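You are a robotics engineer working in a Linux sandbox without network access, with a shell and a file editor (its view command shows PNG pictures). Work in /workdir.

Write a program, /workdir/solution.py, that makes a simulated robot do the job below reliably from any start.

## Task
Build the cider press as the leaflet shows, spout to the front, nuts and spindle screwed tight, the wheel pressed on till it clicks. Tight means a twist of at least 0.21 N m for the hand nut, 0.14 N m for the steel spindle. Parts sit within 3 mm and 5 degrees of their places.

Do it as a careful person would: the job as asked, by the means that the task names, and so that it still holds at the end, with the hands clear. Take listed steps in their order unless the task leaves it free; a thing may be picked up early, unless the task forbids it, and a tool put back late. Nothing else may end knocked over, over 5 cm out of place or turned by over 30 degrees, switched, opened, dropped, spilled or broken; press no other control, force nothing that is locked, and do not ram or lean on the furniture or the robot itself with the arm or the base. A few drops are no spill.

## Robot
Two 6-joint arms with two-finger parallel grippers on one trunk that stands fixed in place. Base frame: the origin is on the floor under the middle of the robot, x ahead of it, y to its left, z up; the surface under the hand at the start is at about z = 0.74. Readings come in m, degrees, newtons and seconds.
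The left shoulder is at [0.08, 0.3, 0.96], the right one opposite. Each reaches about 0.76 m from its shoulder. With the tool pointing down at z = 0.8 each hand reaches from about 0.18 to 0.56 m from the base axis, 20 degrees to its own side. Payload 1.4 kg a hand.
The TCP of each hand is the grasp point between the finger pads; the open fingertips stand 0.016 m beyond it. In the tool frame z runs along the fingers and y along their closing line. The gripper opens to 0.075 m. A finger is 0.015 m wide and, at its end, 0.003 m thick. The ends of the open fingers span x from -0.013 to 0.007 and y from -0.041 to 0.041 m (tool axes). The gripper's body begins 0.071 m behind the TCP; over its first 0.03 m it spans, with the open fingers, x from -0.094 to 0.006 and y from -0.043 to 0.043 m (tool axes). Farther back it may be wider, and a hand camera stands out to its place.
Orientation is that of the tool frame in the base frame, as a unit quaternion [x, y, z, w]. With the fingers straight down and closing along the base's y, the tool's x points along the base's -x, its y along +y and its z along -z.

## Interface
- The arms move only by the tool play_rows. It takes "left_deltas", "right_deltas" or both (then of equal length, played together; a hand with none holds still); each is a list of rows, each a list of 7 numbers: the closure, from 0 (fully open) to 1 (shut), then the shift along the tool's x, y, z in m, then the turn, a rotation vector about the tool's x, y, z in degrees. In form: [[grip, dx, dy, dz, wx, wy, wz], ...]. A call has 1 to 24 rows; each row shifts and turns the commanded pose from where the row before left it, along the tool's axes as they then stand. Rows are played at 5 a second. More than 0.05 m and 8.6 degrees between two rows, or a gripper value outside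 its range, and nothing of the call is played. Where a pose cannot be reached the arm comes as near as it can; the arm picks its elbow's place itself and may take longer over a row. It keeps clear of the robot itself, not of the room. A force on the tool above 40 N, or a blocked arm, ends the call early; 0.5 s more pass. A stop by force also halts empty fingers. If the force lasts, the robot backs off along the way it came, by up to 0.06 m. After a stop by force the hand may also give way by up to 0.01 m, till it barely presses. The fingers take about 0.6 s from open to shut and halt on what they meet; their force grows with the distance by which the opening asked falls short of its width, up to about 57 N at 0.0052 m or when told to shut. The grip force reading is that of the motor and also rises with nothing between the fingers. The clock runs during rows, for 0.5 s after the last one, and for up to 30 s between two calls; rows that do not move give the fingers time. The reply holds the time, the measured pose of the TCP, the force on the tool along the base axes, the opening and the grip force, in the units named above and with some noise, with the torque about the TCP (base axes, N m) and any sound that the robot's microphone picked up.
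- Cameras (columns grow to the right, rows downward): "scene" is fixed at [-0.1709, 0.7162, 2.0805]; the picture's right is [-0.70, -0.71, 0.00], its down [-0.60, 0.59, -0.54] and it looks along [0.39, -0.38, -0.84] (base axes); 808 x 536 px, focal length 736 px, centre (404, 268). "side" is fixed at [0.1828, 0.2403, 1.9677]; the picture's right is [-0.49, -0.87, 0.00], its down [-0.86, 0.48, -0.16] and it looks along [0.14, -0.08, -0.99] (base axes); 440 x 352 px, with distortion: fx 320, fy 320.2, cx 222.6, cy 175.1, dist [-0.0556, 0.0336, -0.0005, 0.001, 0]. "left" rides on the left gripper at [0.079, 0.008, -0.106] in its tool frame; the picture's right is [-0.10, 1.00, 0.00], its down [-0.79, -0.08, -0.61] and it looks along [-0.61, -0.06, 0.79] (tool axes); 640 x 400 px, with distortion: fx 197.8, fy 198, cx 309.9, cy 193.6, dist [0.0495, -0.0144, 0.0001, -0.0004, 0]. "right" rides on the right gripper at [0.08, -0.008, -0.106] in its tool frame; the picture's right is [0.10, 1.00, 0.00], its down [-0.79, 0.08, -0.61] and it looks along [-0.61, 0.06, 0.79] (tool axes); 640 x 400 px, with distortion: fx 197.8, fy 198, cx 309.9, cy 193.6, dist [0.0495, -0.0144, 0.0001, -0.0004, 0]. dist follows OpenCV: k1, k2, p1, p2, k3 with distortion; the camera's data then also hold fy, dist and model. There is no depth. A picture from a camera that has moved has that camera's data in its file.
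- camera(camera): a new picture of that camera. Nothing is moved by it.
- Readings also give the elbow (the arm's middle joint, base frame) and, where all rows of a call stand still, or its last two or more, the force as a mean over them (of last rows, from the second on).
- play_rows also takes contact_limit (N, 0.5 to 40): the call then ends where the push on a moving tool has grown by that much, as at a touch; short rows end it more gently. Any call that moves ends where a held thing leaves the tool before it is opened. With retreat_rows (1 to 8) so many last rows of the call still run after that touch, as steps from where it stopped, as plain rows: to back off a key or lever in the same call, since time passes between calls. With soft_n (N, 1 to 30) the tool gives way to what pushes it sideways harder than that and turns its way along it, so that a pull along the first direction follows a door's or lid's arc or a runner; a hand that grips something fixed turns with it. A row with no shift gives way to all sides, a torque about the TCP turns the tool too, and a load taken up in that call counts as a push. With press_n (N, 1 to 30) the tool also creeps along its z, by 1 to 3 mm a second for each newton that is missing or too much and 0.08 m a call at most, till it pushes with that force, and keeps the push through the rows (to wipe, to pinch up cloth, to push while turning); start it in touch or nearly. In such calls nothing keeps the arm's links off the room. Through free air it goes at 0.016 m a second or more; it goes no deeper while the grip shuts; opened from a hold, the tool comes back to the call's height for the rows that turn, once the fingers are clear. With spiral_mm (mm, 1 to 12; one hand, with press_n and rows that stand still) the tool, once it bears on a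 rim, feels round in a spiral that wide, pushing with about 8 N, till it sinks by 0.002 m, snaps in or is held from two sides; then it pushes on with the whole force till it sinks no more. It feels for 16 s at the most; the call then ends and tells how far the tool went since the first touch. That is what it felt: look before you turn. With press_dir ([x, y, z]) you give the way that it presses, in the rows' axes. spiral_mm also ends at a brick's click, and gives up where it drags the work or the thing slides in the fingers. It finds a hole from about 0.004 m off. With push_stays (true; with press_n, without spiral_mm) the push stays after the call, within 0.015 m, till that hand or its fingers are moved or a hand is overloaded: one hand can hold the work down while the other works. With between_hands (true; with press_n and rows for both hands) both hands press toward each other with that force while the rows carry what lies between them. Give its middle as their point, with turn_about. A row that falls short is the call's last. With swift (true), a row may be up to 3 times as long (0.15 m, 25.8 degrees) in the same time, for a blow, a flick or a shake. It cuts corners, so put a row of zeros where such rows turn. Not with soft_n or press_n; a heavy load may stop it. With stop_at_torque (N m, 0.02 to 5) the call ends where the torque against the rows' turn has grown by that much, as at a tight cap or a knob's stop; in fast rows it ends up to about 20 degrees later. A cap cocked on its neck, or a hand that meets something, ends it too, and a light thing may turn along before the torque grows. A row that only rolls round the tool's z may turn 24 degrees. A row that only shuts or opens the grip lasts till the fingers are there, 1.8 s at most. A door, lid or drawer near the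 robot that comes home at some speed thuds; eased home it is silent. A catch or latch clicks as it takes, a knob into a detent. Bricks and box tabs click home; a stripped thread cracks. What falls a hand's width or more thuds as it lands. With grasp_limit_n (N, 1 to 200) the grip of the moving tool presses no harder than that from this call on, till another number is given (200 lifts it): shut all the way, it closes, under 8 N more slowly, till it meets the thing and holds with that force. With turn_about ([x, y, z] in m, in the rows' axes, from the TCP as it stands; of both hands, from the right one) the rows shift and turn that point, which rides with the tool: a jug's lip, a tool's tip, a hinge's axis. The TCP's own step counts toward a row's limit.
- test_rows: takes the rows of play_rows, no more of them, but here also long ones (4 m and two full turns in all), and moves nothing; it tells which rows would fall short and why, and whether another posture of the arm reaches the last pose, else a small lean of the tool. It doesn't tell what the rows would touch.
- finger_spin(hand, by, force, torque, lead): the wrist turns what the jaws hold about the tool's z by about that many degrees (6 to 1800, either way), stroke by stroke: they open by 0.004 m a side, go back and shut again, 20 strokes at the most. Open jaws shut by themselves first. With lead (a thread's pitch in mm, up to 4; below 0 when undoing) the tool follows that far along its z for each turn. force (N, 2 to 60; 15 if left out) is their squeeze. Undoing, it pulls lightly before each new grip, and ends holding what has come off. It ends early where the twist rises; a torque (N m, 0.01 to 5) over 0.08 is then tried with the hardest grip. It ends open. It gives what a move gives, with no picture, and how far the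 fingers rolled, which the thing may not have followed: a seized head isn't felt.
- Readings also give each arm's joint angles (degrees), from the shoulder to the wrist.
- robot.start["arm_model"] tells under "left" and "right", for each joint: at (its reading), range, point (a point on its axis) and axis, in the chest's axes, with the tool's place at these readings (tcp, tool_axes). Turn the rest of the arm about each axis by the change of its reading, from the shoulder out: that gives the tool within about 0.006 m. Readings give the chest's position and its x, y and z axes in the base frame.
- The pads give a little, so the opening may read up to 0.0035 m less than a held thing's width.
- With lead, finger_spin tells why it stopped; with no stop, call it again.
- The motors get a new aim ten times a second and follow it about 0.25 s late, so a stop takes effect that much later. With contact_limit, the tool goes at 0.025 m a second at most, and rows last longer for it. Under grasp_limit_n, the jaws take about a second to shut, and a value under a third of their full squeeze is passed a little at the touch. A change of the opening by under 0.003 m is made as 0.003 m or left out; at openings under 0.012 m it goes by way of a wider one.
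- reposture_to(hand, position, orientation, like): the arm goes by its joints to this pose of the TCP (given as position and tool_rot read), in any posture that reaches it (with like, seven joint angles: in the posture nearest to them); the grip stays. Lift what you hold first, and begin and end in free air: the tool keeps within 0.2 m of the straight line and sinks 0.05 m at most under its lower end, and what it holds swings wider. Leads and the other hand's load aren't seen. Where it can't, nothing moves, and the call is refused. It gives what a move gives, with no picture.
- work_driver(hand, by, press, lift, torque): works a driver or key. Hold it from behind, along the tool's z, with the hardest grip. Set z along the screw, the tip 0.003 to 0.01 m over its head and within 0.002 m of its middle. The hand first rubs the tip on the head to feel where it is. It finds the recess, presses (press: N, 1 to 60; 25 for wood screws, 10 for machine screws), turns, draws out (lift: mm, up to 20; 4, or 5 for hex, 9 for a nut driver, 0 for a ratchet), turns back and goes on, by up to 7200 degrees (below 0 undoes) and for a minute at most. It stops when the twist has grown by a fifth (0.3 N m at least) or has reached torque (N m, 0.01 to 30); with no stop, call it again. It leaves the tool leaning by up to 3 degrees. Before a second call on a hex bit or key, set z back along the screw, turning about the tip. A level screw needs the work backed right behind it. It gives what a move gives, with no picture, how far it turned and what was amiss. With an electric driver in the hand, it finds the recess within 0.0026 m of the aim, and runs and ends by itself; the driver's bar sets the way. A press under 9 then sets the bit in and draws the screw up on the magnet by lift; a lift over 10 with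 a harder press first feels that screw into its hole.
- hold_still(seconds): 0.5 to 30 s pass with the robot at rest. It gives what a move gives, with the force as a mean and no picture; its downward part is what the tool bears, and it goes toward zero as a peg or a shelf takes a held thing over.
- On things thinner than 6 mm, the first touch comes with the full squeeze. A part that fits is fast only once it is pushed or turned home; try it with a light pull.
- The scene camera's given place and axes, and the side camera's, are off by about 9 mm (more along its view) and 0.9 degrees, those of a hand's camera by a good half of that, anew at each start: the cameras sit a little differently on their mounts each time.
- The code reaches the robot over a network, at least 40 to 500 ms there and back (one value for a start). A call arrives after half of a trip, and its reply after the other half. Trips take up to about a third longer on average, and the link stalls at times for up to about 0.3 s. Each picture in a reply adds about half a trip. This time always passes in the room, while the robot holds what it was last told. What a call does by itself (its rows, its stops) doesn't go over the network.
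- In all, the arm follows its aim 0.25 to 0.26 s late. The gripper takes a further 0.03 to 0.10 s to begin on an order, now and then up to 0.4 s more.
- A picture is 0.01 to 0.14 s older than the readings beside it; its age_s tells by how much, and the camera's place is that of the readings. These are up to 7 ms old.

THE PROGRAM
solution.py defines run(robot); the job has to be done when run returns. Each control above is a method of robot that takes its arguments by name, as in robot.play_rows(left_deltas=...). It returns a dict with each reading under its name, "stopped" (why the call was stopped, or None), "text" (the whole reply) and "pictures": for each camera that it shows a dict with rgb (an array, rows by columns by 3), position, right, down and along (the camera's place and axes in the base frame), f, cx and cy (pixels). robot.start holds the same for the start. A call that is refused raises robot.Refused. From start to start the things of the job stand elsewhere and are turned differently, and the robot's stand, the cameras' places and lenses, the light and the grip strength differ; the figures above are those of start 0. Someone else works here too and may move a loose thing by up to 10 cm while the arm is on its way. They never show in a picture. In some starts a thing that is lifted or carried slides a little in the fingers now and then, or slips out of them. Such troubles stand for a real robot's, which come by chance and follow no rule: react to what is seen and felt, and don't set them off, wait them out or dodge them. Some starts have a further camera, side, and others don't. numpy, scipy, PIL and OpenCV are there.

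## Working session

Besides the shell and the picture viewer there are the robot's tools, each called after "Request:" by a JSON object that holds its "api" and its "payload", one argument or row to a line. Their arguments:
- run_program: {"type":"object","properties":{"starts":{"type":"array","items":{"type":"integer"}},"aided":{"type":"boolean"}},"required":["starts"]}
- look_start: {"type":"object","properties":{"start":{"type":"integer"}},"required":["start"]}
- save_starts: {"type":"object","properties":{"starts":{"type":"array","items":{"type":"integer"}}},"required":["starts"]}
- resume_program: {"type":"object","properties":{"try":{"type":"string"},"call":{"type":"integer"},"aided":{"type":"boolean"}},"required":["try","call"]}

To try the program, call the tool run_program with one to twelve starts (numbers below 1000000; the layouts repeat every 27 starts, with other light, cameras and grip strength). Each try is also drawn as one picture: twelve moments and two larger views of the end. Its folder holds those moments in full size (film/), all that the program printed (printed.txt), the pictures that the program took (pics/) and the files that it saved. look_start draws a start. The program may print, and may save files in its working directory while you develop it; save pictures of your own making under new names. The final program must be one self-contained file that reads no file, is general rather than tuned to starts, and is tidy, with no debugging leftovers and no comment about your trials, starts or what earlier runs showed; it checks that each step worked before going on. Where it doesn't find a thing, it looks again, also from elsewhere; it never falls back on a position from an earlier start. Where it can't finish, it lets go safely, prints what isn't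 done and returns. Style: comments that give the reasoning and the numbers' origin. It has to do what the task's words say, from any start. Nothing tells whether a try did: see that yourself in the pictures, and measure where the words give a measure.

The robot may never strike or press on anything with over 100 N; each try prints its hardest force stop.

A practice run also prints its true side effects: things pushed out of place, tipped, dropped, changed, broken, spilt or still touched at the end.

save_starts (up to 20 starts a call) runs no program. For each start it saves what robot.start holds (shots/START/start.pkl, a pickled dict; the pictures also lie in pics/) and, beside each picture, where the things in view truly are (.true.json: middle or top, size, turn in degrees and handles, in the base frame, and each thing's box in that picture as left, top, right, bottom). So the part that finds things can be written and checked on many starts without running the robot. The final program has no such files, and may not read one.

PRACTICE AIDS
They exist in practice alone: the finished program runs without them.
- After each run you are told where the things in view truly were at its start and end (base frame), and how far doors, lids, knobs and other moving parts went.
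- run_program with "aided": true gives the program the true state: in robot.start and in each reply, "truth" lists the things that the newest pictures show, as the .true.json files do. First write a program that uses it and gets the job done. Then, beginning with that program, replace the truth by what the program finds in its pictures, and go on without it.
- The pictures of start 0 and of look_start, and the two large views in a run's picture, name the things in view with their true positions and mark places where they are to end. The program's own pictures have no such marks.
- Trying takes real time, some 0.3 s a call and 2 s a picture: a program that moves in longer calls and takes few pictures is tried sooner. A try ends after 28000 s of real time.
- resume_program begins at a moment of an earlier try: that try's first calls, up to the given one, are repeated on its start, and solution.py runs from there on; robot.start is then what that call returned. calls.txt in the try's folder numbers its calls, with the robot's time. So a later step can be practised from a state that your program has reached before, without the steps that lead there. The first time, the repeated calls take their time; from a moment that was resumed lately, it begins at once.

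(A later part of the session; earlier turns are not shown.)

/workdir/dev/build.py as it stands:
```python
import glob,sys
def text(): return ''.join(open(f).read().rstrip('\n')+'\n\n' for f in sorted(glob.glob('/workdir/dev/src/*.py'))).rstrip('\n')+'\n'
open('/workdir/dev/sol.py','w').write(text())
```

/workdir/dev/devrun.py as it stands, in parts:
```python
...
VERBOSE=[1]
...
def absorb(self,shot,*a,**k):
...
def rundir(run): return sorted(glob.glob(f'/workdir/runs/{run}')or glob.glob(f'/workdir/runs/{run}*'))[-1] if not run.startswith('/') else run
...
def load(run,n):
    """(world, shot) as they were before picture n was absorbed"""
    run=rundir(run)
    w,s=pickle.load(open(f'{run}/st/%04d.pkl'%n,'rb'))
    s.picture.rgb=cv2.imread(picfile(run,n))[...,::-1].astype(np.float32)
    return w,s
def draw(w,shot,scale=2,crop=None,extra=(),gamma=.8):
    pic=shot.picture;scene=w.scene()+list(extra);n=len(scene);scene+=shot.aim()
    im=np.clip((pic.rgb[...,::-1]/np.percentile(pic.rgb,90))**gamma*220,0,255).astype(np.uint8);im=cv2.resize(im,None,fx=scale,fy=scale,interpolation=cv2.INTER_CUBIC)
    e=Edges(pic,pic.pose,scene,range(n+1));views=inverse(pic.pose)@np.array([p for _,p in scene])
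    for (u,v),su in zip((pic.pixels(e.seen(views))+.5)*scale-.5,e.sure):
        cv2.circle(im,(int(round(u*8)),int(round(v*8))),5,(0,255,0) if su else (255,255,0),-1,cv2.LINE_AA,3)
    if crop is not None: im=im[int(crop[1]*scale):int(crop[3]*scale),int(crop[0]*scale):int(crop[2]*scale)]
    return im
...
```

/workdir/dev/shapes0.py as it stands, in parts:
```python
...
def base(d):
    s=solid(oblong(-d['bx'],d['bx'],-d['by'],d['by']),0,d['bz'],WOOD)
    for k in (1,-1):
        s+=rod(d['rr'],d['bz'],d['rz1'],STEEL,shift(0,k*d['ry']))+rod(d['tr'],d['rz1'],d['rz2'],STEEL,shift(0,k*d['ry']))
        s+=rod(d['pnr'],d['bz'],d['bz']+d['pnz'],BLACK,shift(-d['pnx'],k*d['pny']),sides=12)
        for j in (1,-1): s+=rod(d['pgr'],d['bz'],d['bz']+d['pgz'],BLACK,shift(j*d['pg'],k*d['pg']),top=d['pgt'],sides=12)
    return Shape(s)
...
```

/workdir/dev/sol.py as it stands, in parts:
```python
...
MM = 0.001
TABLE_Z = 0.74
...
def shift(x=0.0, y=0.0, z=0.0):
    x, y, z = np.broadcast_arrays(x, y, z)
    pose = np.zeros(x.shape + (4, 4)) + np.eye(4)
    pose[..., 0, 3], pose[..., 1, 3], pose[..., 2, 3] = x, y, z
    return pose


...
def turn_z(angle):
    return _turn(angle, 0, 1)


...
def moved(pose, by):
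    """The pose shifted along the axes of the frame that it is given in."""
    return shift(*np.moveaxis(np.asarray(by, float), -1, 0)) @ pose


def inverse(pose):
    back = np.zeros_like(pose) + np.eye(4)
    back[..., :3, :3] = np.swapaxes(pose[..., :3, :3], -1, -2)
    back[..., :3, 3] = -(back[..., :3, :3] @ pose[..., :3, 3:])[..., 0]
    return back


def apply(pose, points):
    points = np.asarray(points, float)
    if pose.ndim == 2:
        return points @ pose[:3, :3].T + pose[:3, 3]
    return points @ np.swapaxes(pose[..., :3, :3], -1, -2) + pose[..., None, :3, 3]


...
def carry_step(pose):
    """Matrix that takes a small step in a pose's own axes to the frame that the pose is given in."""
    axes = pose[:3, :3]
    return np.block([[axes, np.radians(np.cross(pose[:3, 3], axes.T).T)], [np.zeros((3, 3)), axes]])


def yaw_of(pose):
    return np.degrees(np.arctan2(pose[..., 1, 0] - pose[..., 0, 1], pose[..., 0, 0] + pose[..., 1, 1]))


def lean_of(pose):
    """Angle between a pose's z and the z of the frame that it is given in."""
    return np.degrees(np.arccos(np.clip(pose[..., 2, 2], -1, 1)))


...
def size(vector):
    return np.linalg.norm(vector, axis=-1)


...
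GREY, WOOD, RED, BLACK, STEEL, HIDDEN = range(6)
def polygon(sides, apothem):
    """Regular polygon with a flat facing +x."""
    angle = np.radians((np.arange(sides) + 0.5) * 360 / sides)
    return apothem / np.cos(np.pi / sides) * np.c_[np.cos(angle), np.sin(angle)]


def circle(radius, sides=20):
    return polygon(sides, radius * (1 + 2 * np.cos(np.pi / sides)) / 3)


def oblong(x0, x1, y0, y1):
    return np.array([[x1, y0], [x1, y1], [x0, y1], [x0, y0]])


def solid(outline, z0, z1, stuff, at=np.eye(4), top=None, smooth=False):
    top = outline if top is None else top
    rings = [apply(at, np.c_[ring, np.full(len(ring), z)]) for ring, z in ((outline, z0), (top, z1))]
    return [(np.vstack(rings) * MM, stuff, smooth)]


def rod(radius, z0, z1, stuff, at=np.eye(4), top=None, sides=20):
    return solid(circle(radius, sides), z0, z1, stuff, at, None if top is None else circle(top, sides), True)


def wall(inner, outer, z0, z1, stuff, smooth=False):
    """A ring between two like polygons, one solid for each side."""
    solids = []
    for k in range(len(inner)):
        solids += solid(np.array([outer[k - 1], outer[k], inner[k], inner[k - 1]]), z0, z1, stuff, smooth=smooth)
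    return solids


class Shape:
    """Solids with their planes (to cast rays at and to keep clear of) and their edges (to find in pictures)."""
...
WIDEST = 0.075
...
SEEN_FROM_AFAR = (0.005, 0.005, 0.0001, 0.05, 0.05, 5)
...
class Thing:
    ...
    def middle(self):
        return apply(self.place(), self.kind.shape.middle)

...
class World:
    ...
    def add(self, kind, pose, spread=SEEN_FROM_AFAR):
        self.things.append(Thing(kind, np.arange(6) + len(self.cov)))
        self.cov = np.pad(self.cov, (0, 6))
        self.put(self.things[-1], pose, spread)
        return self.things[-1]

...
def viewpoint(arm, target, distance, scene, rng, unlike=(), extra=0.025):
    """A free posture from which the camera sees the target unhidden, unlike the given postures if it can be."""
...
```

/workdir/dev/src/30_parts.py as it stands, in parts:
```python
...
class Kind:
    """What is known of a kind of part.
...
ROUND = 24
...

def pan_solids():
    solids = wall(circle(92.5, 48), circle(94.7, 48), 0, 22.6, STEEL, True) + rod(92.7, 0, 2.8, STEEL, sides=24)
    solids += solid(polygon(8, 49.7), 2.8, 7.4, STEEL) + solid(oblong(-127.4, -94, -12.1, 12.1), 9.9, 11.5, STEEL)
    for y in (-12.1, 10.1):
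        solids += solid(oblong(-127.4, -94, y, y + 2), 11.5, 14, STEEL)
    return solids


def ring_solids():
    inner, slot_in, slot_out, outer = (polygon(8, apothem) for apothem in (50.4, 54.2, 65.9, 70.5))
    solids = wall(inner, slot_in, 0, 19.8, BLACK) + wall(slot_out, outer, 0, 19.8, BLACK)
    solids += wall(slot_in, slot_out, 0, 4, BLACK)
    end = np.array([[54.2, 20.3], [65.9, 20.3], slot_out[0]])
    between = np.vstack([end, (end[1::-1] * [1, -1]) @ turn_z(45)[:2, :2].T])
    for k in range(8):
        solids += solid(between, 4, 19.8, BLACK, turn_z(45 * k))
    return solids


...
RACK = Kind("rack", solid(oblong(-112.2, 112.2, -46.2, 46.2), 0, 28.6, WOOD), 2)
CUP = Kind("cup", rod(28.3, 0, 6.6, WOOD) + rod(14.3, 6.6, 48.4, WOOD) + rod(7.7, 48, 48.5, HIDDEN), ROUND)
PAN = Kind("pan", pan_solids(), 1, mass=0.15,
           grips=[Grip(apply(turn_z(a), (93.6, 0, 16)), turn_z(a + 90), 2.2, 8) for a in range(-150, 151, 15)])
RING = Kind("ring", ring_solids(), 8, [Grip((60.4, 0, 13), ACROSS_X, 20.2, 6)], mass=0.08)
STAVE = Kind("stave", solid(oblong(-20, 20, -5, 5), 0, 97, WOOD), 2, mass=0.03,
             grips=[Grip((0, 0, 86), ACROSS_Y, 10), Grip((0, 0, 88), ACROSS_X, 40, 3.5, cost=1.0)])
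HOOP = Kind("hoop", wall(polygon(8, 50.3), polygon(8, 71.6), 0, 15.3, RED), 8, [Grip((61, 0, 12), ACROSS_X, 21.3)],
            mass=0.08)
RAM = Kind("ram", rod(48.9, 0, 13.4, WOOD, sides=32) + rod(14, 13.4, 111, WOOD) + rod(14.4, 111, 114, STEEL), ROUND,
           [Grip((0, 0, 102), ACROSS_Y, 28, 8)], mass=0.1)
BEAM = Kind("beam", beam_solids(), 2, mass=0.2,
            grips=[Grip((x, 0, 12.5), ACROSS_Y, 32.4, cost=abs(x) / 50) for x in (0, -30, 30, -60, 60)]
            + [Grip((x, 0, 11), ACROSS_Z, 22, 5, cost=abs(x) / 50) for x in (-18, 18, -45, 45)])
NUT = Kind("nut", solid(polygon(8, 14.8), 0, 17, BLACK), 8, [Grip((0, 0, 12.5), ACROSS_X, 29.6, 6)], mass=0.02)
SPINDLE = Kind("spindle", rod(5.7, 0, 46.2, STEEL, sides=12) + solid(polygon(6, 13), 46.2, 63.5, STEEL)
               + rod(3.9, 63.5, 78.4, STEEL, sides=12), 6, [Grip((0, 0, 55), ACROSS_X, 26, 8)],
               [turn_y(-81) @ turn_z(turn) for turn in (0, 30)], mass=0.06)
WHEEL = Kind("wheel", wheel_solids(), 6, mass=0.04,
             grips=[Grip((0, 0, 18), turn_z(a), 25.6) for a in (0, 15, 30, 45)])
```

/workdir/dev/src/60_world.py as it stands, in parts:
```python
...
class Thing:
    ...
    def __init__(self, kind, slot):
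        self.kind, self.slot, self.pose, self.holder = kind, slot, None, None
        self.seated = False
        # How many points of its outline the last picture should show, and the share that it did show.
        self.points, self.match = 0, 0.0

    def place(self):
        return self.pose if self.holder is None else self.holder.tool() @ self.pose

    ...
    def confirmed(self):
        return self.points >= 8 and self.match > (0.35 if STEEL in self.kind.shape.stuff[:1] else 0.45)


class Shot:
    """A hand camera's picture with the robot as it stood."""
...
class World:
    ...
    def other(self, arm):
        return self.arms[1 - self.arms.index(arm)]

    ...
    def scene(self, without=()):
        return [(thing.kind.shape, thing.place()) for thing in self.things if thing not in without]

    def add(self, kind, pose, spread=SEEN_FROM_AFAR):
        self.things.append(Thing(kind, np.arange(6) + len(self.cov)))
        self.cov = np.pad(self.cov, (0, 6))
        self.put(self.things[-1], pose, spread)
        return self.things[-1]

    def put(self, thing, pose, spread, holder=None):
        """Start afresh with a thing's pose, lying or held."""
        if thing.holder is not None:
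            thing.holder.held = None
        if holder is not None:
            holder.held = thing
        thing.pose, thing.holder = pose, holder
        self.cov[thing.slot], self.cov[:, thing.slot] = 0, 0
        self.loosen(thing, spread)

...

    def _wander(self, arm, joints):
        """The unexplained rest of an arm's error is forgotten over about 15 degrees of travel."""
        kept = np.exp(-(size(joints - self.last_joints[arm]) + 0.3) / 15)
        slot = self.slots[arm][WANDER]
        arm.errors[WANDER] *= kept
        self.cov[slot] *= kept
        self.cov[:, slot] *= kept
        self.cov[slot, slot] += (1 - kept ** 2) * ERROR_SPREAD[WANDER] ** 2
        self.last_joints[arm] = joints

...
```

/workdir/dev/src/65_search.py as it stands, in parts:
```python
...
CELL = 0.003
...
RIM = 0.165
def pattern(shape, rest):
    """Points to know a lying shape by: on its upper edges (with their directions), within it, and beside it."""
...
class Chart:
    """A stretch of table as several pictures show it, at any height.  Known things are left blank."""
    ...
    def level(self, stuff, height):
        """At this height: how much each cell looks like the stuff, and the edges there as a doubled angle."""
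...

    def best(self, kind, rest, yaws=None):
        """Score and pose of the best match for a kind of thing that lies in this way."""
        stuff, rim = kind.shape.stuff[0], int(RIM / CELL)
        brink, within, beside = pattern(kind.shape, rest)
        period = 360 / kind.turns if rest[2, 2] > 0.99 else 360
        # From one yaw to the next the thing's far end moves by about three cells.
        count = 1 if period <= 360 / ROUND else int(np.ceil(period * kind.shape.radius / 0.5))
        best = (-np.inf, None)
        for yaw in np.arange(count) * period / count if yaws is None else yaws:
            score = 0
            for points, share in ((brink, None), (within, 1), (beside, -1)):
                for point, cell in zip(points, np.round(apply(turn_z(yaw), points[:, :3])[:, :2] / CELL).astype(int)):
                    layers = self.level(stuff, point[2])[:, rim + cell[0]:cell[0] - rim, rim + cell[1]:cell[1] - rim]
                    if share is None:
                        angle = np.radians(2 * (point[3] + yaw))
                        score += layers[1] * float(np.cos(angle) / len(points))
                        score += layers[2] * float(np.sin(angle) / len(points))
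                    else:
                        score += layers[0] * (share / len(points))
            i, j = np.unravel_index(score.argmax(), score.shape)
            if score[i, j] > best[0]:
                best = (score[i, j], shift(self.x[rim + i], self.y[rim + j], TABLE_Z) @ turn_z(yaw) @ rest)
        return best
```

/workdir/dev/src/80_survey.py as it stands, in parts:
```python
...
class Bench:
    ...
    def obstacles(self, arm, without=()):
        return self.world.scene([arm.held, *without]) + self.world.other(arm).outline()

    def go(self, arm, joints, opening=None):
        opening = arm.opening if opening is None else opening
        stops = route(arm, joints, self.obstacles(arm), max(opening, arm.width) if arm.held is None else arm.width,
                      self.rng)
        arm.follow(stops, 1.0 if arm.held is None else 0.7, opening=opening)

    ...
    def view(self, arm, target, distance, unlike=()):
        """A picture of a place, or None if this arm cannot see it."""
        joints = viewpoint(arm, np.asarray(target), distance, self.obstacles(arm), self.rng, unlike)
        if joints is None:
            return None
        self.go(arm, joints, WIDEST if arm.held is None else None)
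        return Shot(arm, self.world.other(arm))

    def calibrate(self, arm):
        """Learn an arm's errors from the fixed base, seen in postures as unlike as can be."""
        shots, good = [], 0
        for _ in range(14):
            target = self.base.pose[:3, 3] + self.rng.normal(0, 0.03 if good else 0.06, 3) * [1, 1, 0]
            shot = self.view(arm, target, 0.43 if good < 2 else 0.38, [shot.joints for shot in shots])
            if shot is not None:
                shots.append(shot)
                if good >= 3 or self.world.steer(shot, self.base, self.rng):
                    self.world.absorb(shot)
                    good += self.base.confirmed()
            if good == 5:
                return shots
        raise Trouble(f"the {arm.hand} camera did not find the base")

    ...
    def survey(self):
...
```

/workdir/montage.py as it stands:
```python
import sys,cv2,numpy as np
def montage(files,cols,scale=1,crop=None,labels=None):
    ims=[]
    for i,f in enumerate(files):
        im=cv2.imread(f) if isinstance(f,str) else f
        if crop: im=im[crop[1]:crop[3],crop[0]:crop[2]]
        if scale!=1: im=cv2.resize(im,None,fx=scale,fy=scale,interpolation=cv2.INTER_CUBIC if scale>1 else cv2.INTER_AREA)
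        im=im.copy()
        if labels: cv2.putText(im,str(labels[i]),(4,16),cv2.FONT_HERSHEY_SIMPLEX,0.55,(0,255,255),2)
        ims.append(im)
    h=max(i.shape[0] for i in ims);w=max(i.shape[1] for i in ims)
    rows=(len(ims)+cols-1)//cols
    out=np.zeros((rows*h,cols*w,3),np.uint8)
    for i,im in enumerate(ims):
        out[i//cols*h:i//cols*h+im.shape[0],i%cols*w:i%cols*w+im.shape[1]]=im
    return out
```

View /workdir/tmp/a.png

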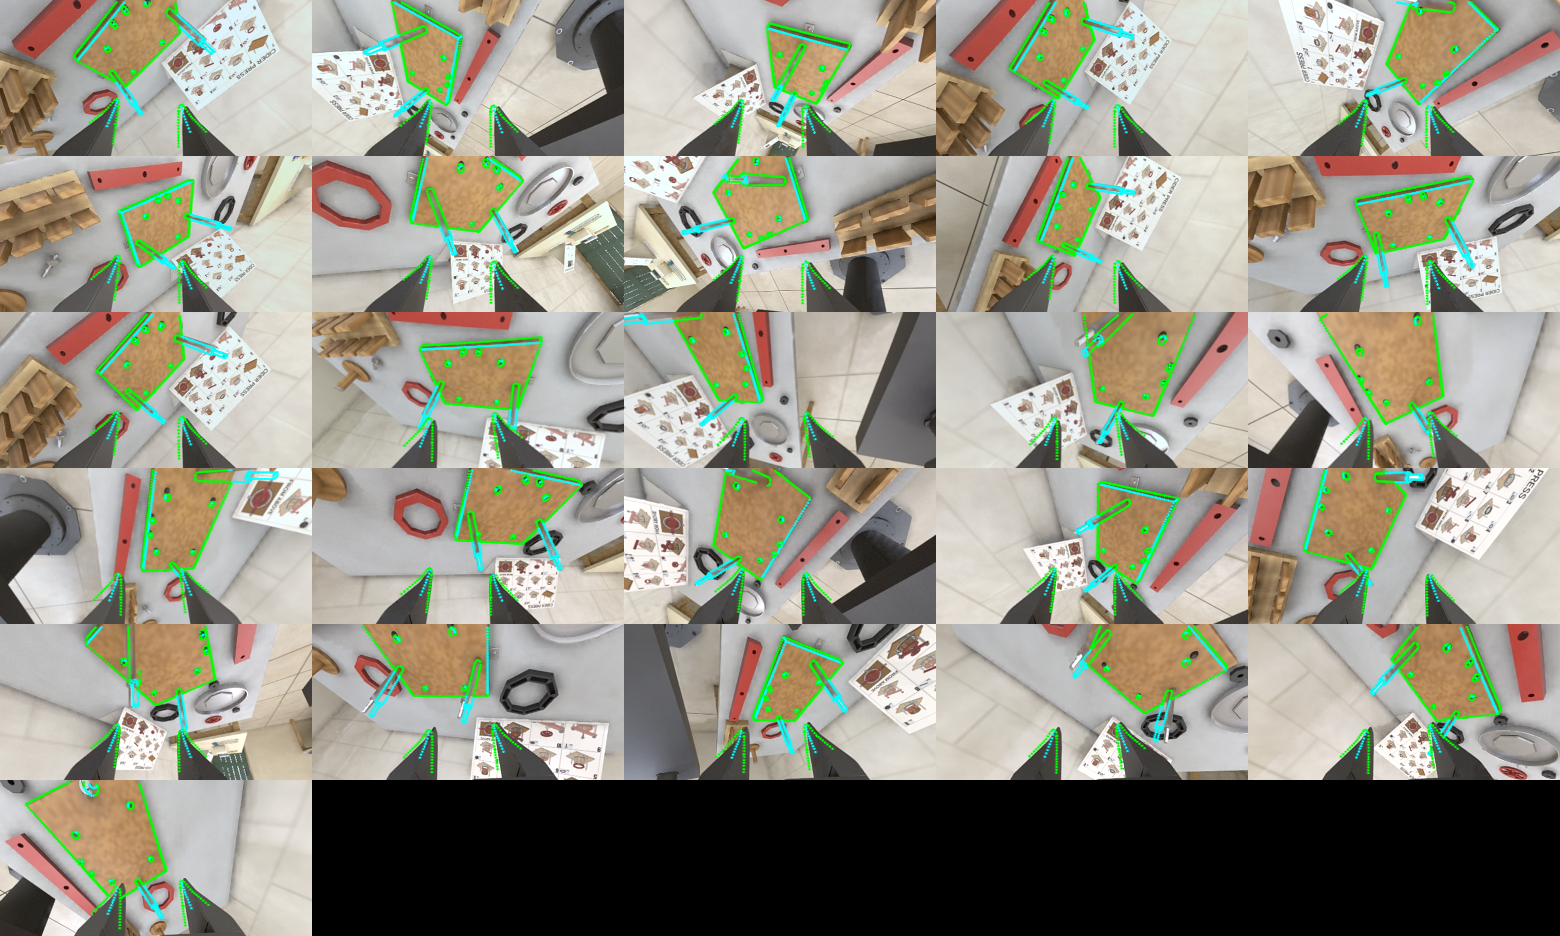

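```bash
cd /workdir/dev; python - <<'E'
p='src/60_world.py';s=open(p).read()
s=s.replace('''        self.points, self.match = 0, 0.0
''','''        self.points, self.match = 0, 0.0
        # The share that bears its pose out.  Steel on the grey table shows the fewest edges.
        self.least = 0.35 if kind.shape.stuff[0] == STEEL else 0.45
''').replace("self.match > (0.35 if STEEL in self.kind.shape.stuff[:1] else 0.45)","self.match > self.least")
open(p,'w').write(s)
p='src/30_parts.py';s=open(p).read()
s=s.replace('''HOOP = Kind(''','''RACK_SLOTS = [shift(x, y, 8) for x in (-81, -27, 27, 81) for y in (-25, 25)]
FULL_RACK = Kind("rack of staves", RACK.shape.solids + [solid(oblong(-20, 20, -5, 5), 0, 97, WOOD, slot)[0]
                                                        for slot in RACK_SLOTS], 2)
HOOP = Kind(''')
open(p,'w').write(s)
p='src/65_search.py';s=open(p).read()
a=s.index("    def best(self")
s=s[:a]+'''    def best(self, kind, rest, taken=()):
        """Score and pose of the best match for a kind of thing that lies in this way, off the taken places."""
        stuff, rim = kind.shape.stuff[0], int(RIM / CELL)
        brink, within, beside = pattern(kind.shape, rest)
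        cells = np.stack(np.meshgrid(self.x[rim:-rim], self.y[rim:-rim], TABLE_Z, indexing="ij"), -1)[:, :, 0]
        barred = np.zeros(cells.shape[:2], np.float32)
        for shape, pose in taken:
            barred -= (np.abs(apply(inverse(pose), cells) - shape.middle) < 0.7 * shape.half)[..., :2].all(-1) \\
                * (size(cells - apply(pose, shape.middle)) < shape.radius + 0.03)
        period = 360 / kind.turns if rest[2, 2] > 0.99 else 360
        # From one yaw to the next the thing's far end moves by about three cells.
        count = 1 if period <= 360 / ROUND else int(np.ceil(period * kind.shape.radius / 0.5))
        best = (-np.inf, None)
        for yaw in np.arange(count) * period / count:
            score = barred.copy()
            for points, share in ((brink, None), (within, 1), (beside, -1)):
                for point, cell in zip(points, np.round(apply(turn_z(yaw), points[:, :3])[:, :2] / CELL).astype(int)):
                    layers = self.level(stuff, point[2])[:, rim + cell[0]:cell[0] - rim, rim + cell[1]:cell[1] - rim]
                    if share is None:
                        angle = np.radians(2 * (point[3] + yaw))
                        score += layers[1] * float(np.cos(angle) / len(points))
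                        score += layers[2] * float(np.sin(angle) / len(points))
                    else:
                        score += layers[0] * (share / len(points))
            cell = np.unravel_index(score.argmax(), score.shape)
            if score[cell] > best[0]:
                best = (score[cell], moved(turn_z(yaw) @ rest, cells[cell]))
        return best
'''
open(p,'w').write(s)
p='src/80_survey.py';s=open(p).read()
s=s.replace('''        shots, good = [], 0
        for _''','''        # The base is still bare, so a picture counts only if it shows nearly all the edges that it should.
        shots, good, usual, self.base.least = [], 0, self.base.least, 0.72
        for _''').replace('''            if good == 5:
                return shots''','''            if good == 5:
                self.base.least = usual
                return shots''')
s=s.replace('''        joints = viewpoint(arm, np.asarray(target), distance, self.obstacles(arm), self.rng, unlike)
        if joints is None:
            return None
        self.go(arm, joints, WIDEST if arm.held is None else None)
        return Shot(arm, self.world.other(arm))
''','''        for farther in (1, 1.2, 1.45):
            joints = viewpoint(arm, np.asarray(target), distance * farther, self.obstacles(arm), self.rng, unlike)
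            if joints is not None:
                self.go(arm, joints, WIDEST if arm.held is None else None)
                return Shot(arm, self.world.other(arm))
        return None
''')
open(p,'w').write(s)
E
python build.py; cat > t11.py <<'E'
from devrun import *
from montage import montage
VERBOSE[0]=0
b,shots=pickle.load(open(rundir(sys.argv[1])+'/survey.pkl','rb'))
for s in shots: s.picture.rgb=s.picture.rgb.astype(np.float32)
w=b.world;t=time.time()
ch=Chart(shots,w.scene(),b.base.pose[:3,3]+[-.03,0,0],(.26,.64));print(time.time()-t)
taken=w.scene()
for kind in (FULL_RACK,BEAM,HOOP,RING,RAM,WHEEL,CUP,NUT,NUT,PAN,SPINDLE):
    sc,p=max((ch.best(kind,r,taken) for r in kind.rests),key=lambda x:x[0])
    taken.append((kind.shape,p));sc2,p2=ch.best(kind,kind.rests[0],taken)
    print(kind.name,'%.2f'%sc,apply(p,kind.shape.middle)*1e3,'%.0f'%yaw_of(p),'second %.2f'%sc2,p2[:2,3]*1e3,'%.1f'%(time.time()-t))
ims=[(np.clip(ch.level(st,h)[0],0,1)*255).astype(np.uint8)[::-1,::-1] for st,h in((RED,.015),(BLACK,.015),(WOOD,.015),(WOOD,.105),(STEEL,.02),(STEEL,.01))]
cv2.imwrite('../tmp/a.png',montage([cv2.cvtColor(i,cv2.COLOR_GRAY2BGR) for i in ims],2))
E
python t11.py 011_start0
```

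```text
0.2893216609954834
rack of staves 0.72 [ 337.48 -186.9   792.5 ] 90 second 0.39 [ 337.48 -105.9 ] 2.9
beam 1.45 [322.48  83.1  750.25] 88 second 0.93 [319.48 -15.9 ] 4.4
hoop 1.27 [ 547.48 -153.9   747.65] 28 second 0.33 [277.48 167.1 ] 4.6
ring 0.81 [625.48 356.1  749.9 ] 32 second 0.25 [511.48 383.1 ] 5.6
ram 0.96 [ 472.48 -348.9   797.  ] 0 second 0.41 [ 340.48 -105.9 ] 6.0
wheel 1.08 [445.48 614.1  751.2 ] 10 second 0.43 [331.48 182.1 ] 6.1
cup 0.96 [ 376.48 -381.9   764.25] 0 second 0.48 [319.48 -93.9 ] 6.2
nut 1.19 [337.48 548.1  748.5 ] 0 second 1.12 [403.48 284.1 ] 6.3
nut 1.12 [403.48 284.1  748.5 ] 23 second 0.69 [640.48 299.1 ] 6.4
pan 0.40 [416.3  405.51 751.3 ] -164 second 0.36 [397.48 590.1 ] 8.6
spindle 0.52 [337.74 563.9  751.74] 99 second 0.52 [307.48 596.1 ] 9.5
```

View /workdir/tmp/a.png

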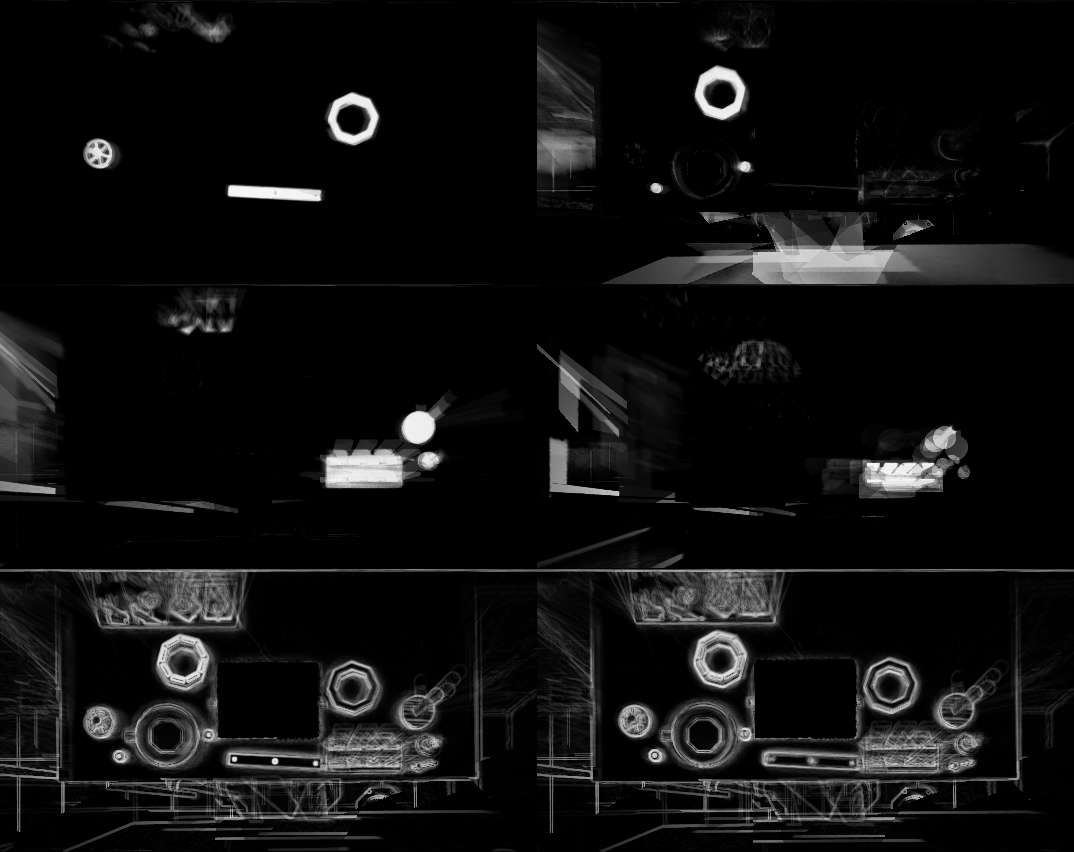

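```bash
cd /workdir/dev; python - <<'E'
p='src/30_parts.py';s=open(p).read()
a=s.index("def pan_solids");b=s.index("def ring_solids")
s=s[:a]+s[b:]
s=s.replace('''PAN = Kind("pan", pan_solids(), 1, mass=0.15,''','''BOWL = Kind("bowl", wall(circle(92.5, 48), circle(94.7, 48), 0, 22.6, STEEL, True) + rod(92.7, 0, 2.8, STEEL, sides=24)
            + solid(polygon(8, 49.7), 2.8, 7.4, STEEL), 8)
SPOUT = Shape([solid(oblong(-127.4, -94, *across), *upward, STEEL)[0] for across, upward in
               (((-12.1, 12.1), (9.9, 11.5)), ((-12.1, -10.1), (11.5, 14)), ((10.1, 12.1), (11.5, 14)))])
PAN = Kind("pan", BOWL.shape.solids + SPOUT.solids, 1, mass=0.15,''')
open(p,'w').write(s)
p='src/65_search.py';s=open(p).read()
a=s.index("    def best(self")
s=s[:a]+'''    def scores(self, shape, rest, yaws):
        """For each yaw, how well a shape that lies in this way matches with its origin at each cell."""
        brink, within, beside = pattern(shape, rest)
        rim = int(RIM / CELL)
        for yaw in yaws:
            score = 0
            for points, share in ((brink, None), (within, 1), (beside, -1)):
                for point, (i, j) in zip(points, np.round(apply(turn_z(yaw), points[:, :3])[:, :2] / CELL).astype(int)):
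                    layers = self.level(shape.stuff[0], point[2])[:, rim + i:i - rim, rim + j:j - rim]
                    if share is None:
                        angle = np.radians(2 * (point[3] + yaw))
                        score += layers[1] * float(np.cos(angle) / len(points))
                        score += layers[2] * float(np.sin(angle) / len(points))
                    else:
                        score += layers[0] * (share / len(points))
            yield score

    def best(self, kind, taken=()):
        """Score and pose of the best match for a kind of thing, off the places that others take up."""
        rim = int(RIM / CELL)
        cells = np.stack(np.meshgrid(self.x[rim:-rim], self.y[rim:-rim], TABLE_Z, indexing="ij"), -1)[:, :, 0]
        barred = np.zeros(cells.shape[:2], np.float32)
        for shape, pose in taken:
            barred += (np.abs(apply(inverse(pose), cells) - shape.middle) < 0.7 * shape.half)[..., :2].all(-1) \\
                * (size(cells - apply(pose, shape.middle)) < shape.radius + 0.03)
        sought, best = BOWL if kind is PAN else kind, (-np.inf,)
        for rest in kind.rests:
            period = 360 / sought.turns if rest[2, 2] > 0.99 else 360
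            # From one yaw to the next the thing's far end moves by about three cells.
            count = 1 if period <= 360 / ROUND else int(np.ceil(period * kind.shape.radius / 0.5))
            yaws = np.arange(count) * period / count
            for yaw, score in zip(yaws, self.scores(sought.shape, rest, yaws)):
                cell = np.unravel_index((score - barred).argmax(), score.shape)
                best = max(best, ((score - barred)[cell], yaw, cell, rest), key=lambda match: match[0])
        score, yaw, cell, rest = best
        if kind is PAN:
            # The spout is too small a part of the pan to be matched with the rest.
            yaws = np.arange(0, 360, 3)
            yaw = yaws[np.argmax([spout[cell] for spout in self.scores(SPOUT, rest, yaws)])]
        return score, moved(turn_z(yaw) @ rest, cells[cell])
'''
open(p,'w').write(s)
E
python build.py; cat > t11.py <<'E'
from devrun import *
from montage import montage
VERBOSE[0]=0
b,shots=pickle.load(open(rundir(sys.argv[1])+'/survey.pkl','rb'))
for s in shots: s.picture.rgb=s.picture.rgb.astype(np.float32)
w=b.world;t=time.time()
for kinds in ((FULL_RACK,BEAM,HOOP,RING,RAM,WHEEL,CUP,NUT,NUT),(PAN,),(SPINDLE,)):
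    ch=Chart(shots,w.scene(),b.base.pose[:3,3]+[-.03,0,0],(.26,.64))
    for kind in kinds:
        sc,p=ch.best(kind,w.scene())
        if kind is FULL_RACK:
            w.add(RACK,p)
            for slot in RACK_SLOTS: w.add(STAVE,p@shift(*slot[:3,3]*MM),(.004,.004,.002,1,1,3))
        else: w.add(kind,p,SEEN_FROM_AFAR if kind is not SPINDLE else (.005,.005,.003,8,8,8))
        sc2,p2=ch.best(kind,w.scene())
        print(kind.name,'%.2f'%sc,apply(p,kind.shape.middle)*1e3,'%.0f'%yaw_of(p),'second %.2f'%sc2,p2[:2,3]*1e3,'%.1f'%(time.time()-t))
    M=[]
    for s in shots: w.absorb(s,8);M.append([x.match*(x.points>=8) for x in w.things])
print(time.time()-t)
for x,m in zip(w.things,np.array(M).T): print('%-8s'%x.kind.name,(x.middle()*1e3).round(1),'%5.0f %4.1f'%(yaw_of(x.pose),lean_of(x.pose)),' '.join('%2d'%min(99,v*100) if v else ' .' for v in m))
ims=[(np.clip(ch.level(st,h)[0],0,1)*255).astype(np.uint8)[::-1,::-1] for st,h in((STEEL,.02),(STEEL,.01))]
cv2.imwrite('../tmp/a.png',montage([cv2.cvtColor(i,cv2.COLOR_GRAY2BGR) for i in ims]+[draw(w,shots[k],1.5,(120,0,500,230)) for k in (6,8,15,19)],2))
E
python t11.py 011_start0
```

```text
rack of staves 0.72 [ 337.48 -186.9   792.5 ] 90 second 0.39 [ 337.48 -105.9 ] 3.1
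beam 1.45 [322.48  83.1  750.25] 88 second 0.93 [319.48 -15.9 ] 4.8
hoop 1.27 [ 547.48 -153.9   747.65] 28 second 0.33 [277.48 167.1 ] 5.0
ring 0.81 [625.48 356.1  749.9 ] 32 second 0.25 [511.48 383.1 ] 6.0
ram 0.96 [ 472.48 -348.9   797.  ] 0 second 0.41 [ 340.48 -105.9 ] 6.5
wheel 1.08 [445.48 614.1  751.2 ] 10 second 0.43 [331.48 182.1 ] 6.7
cup 0.96 [ 376.48 -381.9   764.25] 0 second 0.48 [319.48 -93.9 ] 6.8
nut 1.19 [337.48 548.1  748.5 ] 0 second 1.12 [403.48 284.1 ] 6.9
nut 1.12 [403.48 284.1  748.5 ] 23 second 0.69 [640.48 299.1 ] 7.1Traceback (most recent call last):
  File "/workdir/dev/t11.py", line 18, in <module>
    for s in shots: w.absorb(s,8);M.append([x.match*(x.points>=8) for x in w.things])
                    ~~~~~~~~^^^^^
  File "/workdir/dev/devrun.py", line 35, in absorb
    t=time.process_time();cam=shot.arm.camera(shot.joints);r=_absorb(self,shot,*a,**k)
                                                             ~~~~~~~^^^^^^^^^^^^^^^^^^
  File "/workdir/dev/sol.py", line 1038, in absorb
    doubtful = [thing for thing in self.things if thing.points and not thing.confirmed()]
                                                                       ~~~~~~~~~~~~~~~^^
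  File "/workdir/dev/sol.py", line 856, in confirmed
    return self.points >= 8 and self.match > self.least
                                             ^^^^^^^^^^
AttributeError: 'Thing' object has no attribute 'least'
```

View /workdir/tmp/a.png

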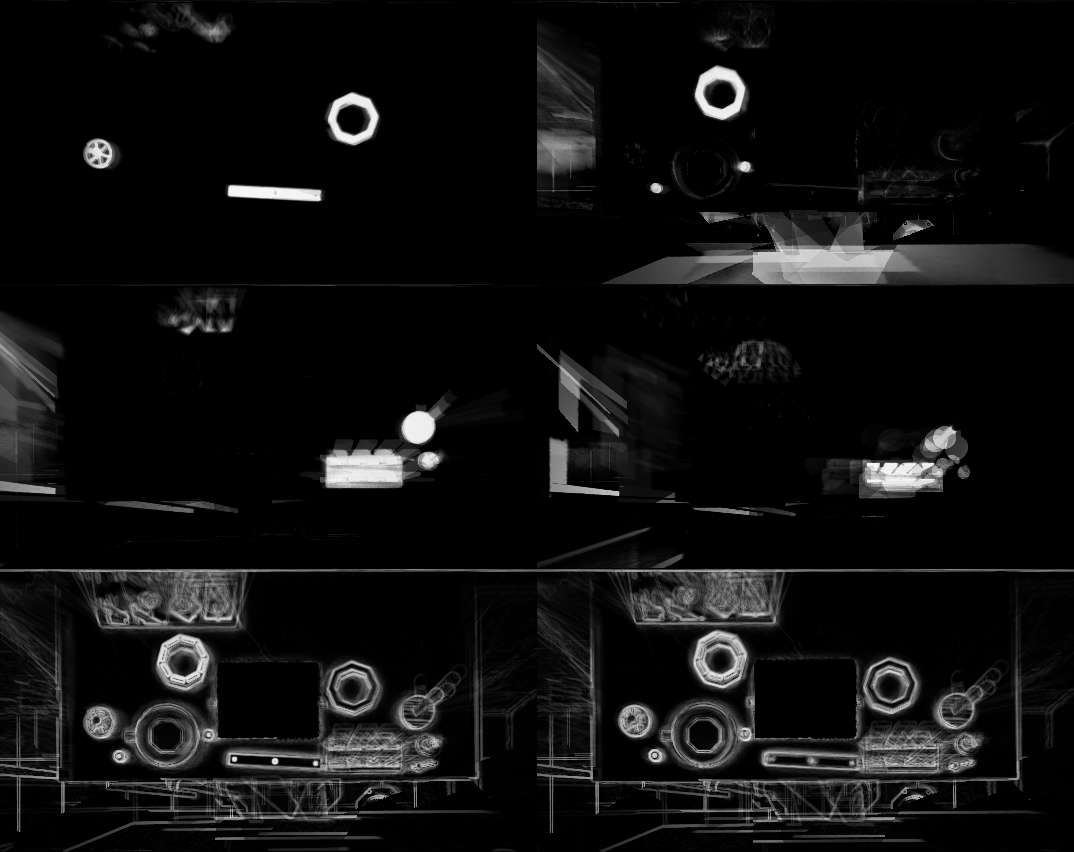

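```bash
cd /workdir/dev; python - <<'E'
p='src/60_world.py';s=open(p).read()
s=s.replace('''    def add(self, kind, pose, spread=SEEN_FROM_AFAR):''','''    def add(self, kind, pose, spread, on=None):''').replace("self.put(self.things[-1], pose, spread)","self.put(self.things[-1], pose, spread, on=on)")
s=s.replace('''    def put(self, thing, pose, spread, holder=None):
        """Start afresh with a thing's pose, lying or held."""''','''    def put(self, thing, pose, spread, holder=None, on=None):
        """Start afresh with a thing's pose: lying, held by an arm, or sitting on another thing."""''')
s=s.replace('''        self.cov[thing.slot], self.cov[:, thing.slot] = 0, 0
''','''        carry, source = (np.zeros((6, 6)), thing) if on is None else (carry_step(inverse(pose) @ on.pose), on)
        self.cov[thing.slot] = carry @ self.cov[source.slot]
        self.cov[:, thing.slot] = self.cov[:, source.slot] @ carry.T
''')
s=s.replace('''    def _wander(self''','''    def anchor(self, thing):
        """From now on measure all places from this fixed thing, since a common error of all does no harm."""
        tie = self.cov[:, thing.slot]
        self.cov -= tie @ np.linalg.solve(tie[thing.slot] + np.diag(np.repeat([1e-9, 1e-4], 3)), tie.T)

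    def _wander(self''')
open(p,'w').write(s)
E
python build.py; python - <<'E'
s=open('t11.py').read()
s=s.replace("w=b.world;","w=b.world;b.base.least=.45;w.anchor(b.base);").replace("w.add(RACK,p)","rack=w.add(RACK,p,SEEN_FROM_AFAR)").replace("(.004,.004,.002,1,1,3))","(.0005,.0005,.0003,.5,.5,.7),rack)")
open('t11.py','w').write(s)
E
python t11.py 011_start0 | tail -22
```

```text
spindle 0.50 [ 312.12 -365.59  751.74] -74 second 0.42 [ 310.48 -405.9 ] 14.4
15.466631412506104
base     [507.5 102.1 841.5]     0  0.0 86 90 90 91 93 84 92 86 83 88 89 87 91 88 90 89 83 94  . 85
rack     [ 337.8 -184.8  754.2]    90  0.1 82 99  .  .  . 99 97  .  .  .  . 88 99 99  . 98 99  .  . 99
stave    [ 363.1 -265.8  796.4]    90  0.5  .  .  .  .  .  .  .  .  .  .  .  .  .  .  . 99 99 99  . 94
stave    [ 313.2 -265.8  796.4]    90  0.3  .  .  .  .  .  .  .  .  .  .  .  .  .  .  . 99 99  .  . 36
stave    [ 362.7 -211.7  796.3]    91  0.3  .  .  .  .  .  .  .  .  .  .  .  .  . 78  . 99 99  .  . 99
stave    [ 312.8 -211.9  796.3]    90  0.3  .  .  .  .  .  .  .  .  .  .  .  .  . 58  . 83 54  .  . 70
stave    [ 362.5 -157.7  796.4]    90  0.4  .  .  .  .  .  .  .  .  .  .  .  .  . 42  . 99 99  .  . 99
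stave    [ 312.4 -157.9  796.3]    90  0.2  .  .  .  .  .  .  .  .  .  .  .  .  . 60  . 89 42  .  . 72
stave    [ 362.3 -103.7  796.4]    90  0.4  .  .  .  .  . 80  .  .  .  .  . 46 99 53  . 99 99  .  . 83
stave    [ 312.3 -104.   796.1]    90  0.2  .  .  .  .  .  .  .  .  .  .  . 91 86 70  . 86 60  .  . 99
beam     [323.5  81.5 750.3]    87  0.1  . 81 99 95 96 94 57  . 85  .  . 94 93 96 81 93 71  .  . 77
hoop     [ 550.7 -154.6  747.5]    26  0.0 97  . 99 99 98 98  .  .  .  . 92  .  . 99  . 99 99 99 80 99
ring     [626.8 357.9 749.8]    30  0.0 99 99 98  .  .  . 99 99 99 98  .  .  . 99  .  .  .  .  .  .
ram      [ 474.8 -351.6  797. ]     2  0.1  .  .  .  .  .  .  .  .  .  . 55  .  .  .  . 73 95 73 76 83
wheel    [446.2 616.6 751.2]    11  0.0  .  .  .  .  .  . 99  . 98 98  .  .  .  .  .  .  .  .  .  .
cup      [ 374.8 -383.9  764.2]     1  0.0  .  .  .  .  .  .  .  .  .  .  .  .  .  .  .  .  . 99 99 99
nut      [339.8 551.4 748.5]     1  0.0  .  .  .  .  .  .  .  .  . 99  .  .  .  .  .  .  .  .  .  .
nut      [403.7 282.2 748.5]    23  0.0  .  .  .  .  . 99  .  .  .  .  .  .  .  .  .  .  .  .  .  .
pan      [400.5 421.6 751.3]   -90  0.0 37  . 70 81  .  . 78 45 73 80 87 88 92  . 84 87  .  .  .  .
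spindle  [ 312.5 -362.   751.1]   -76 80.4  .  .  .  .  .  .  .  .  .  .  .  .  .  .  .  . 54  .  . 51
```

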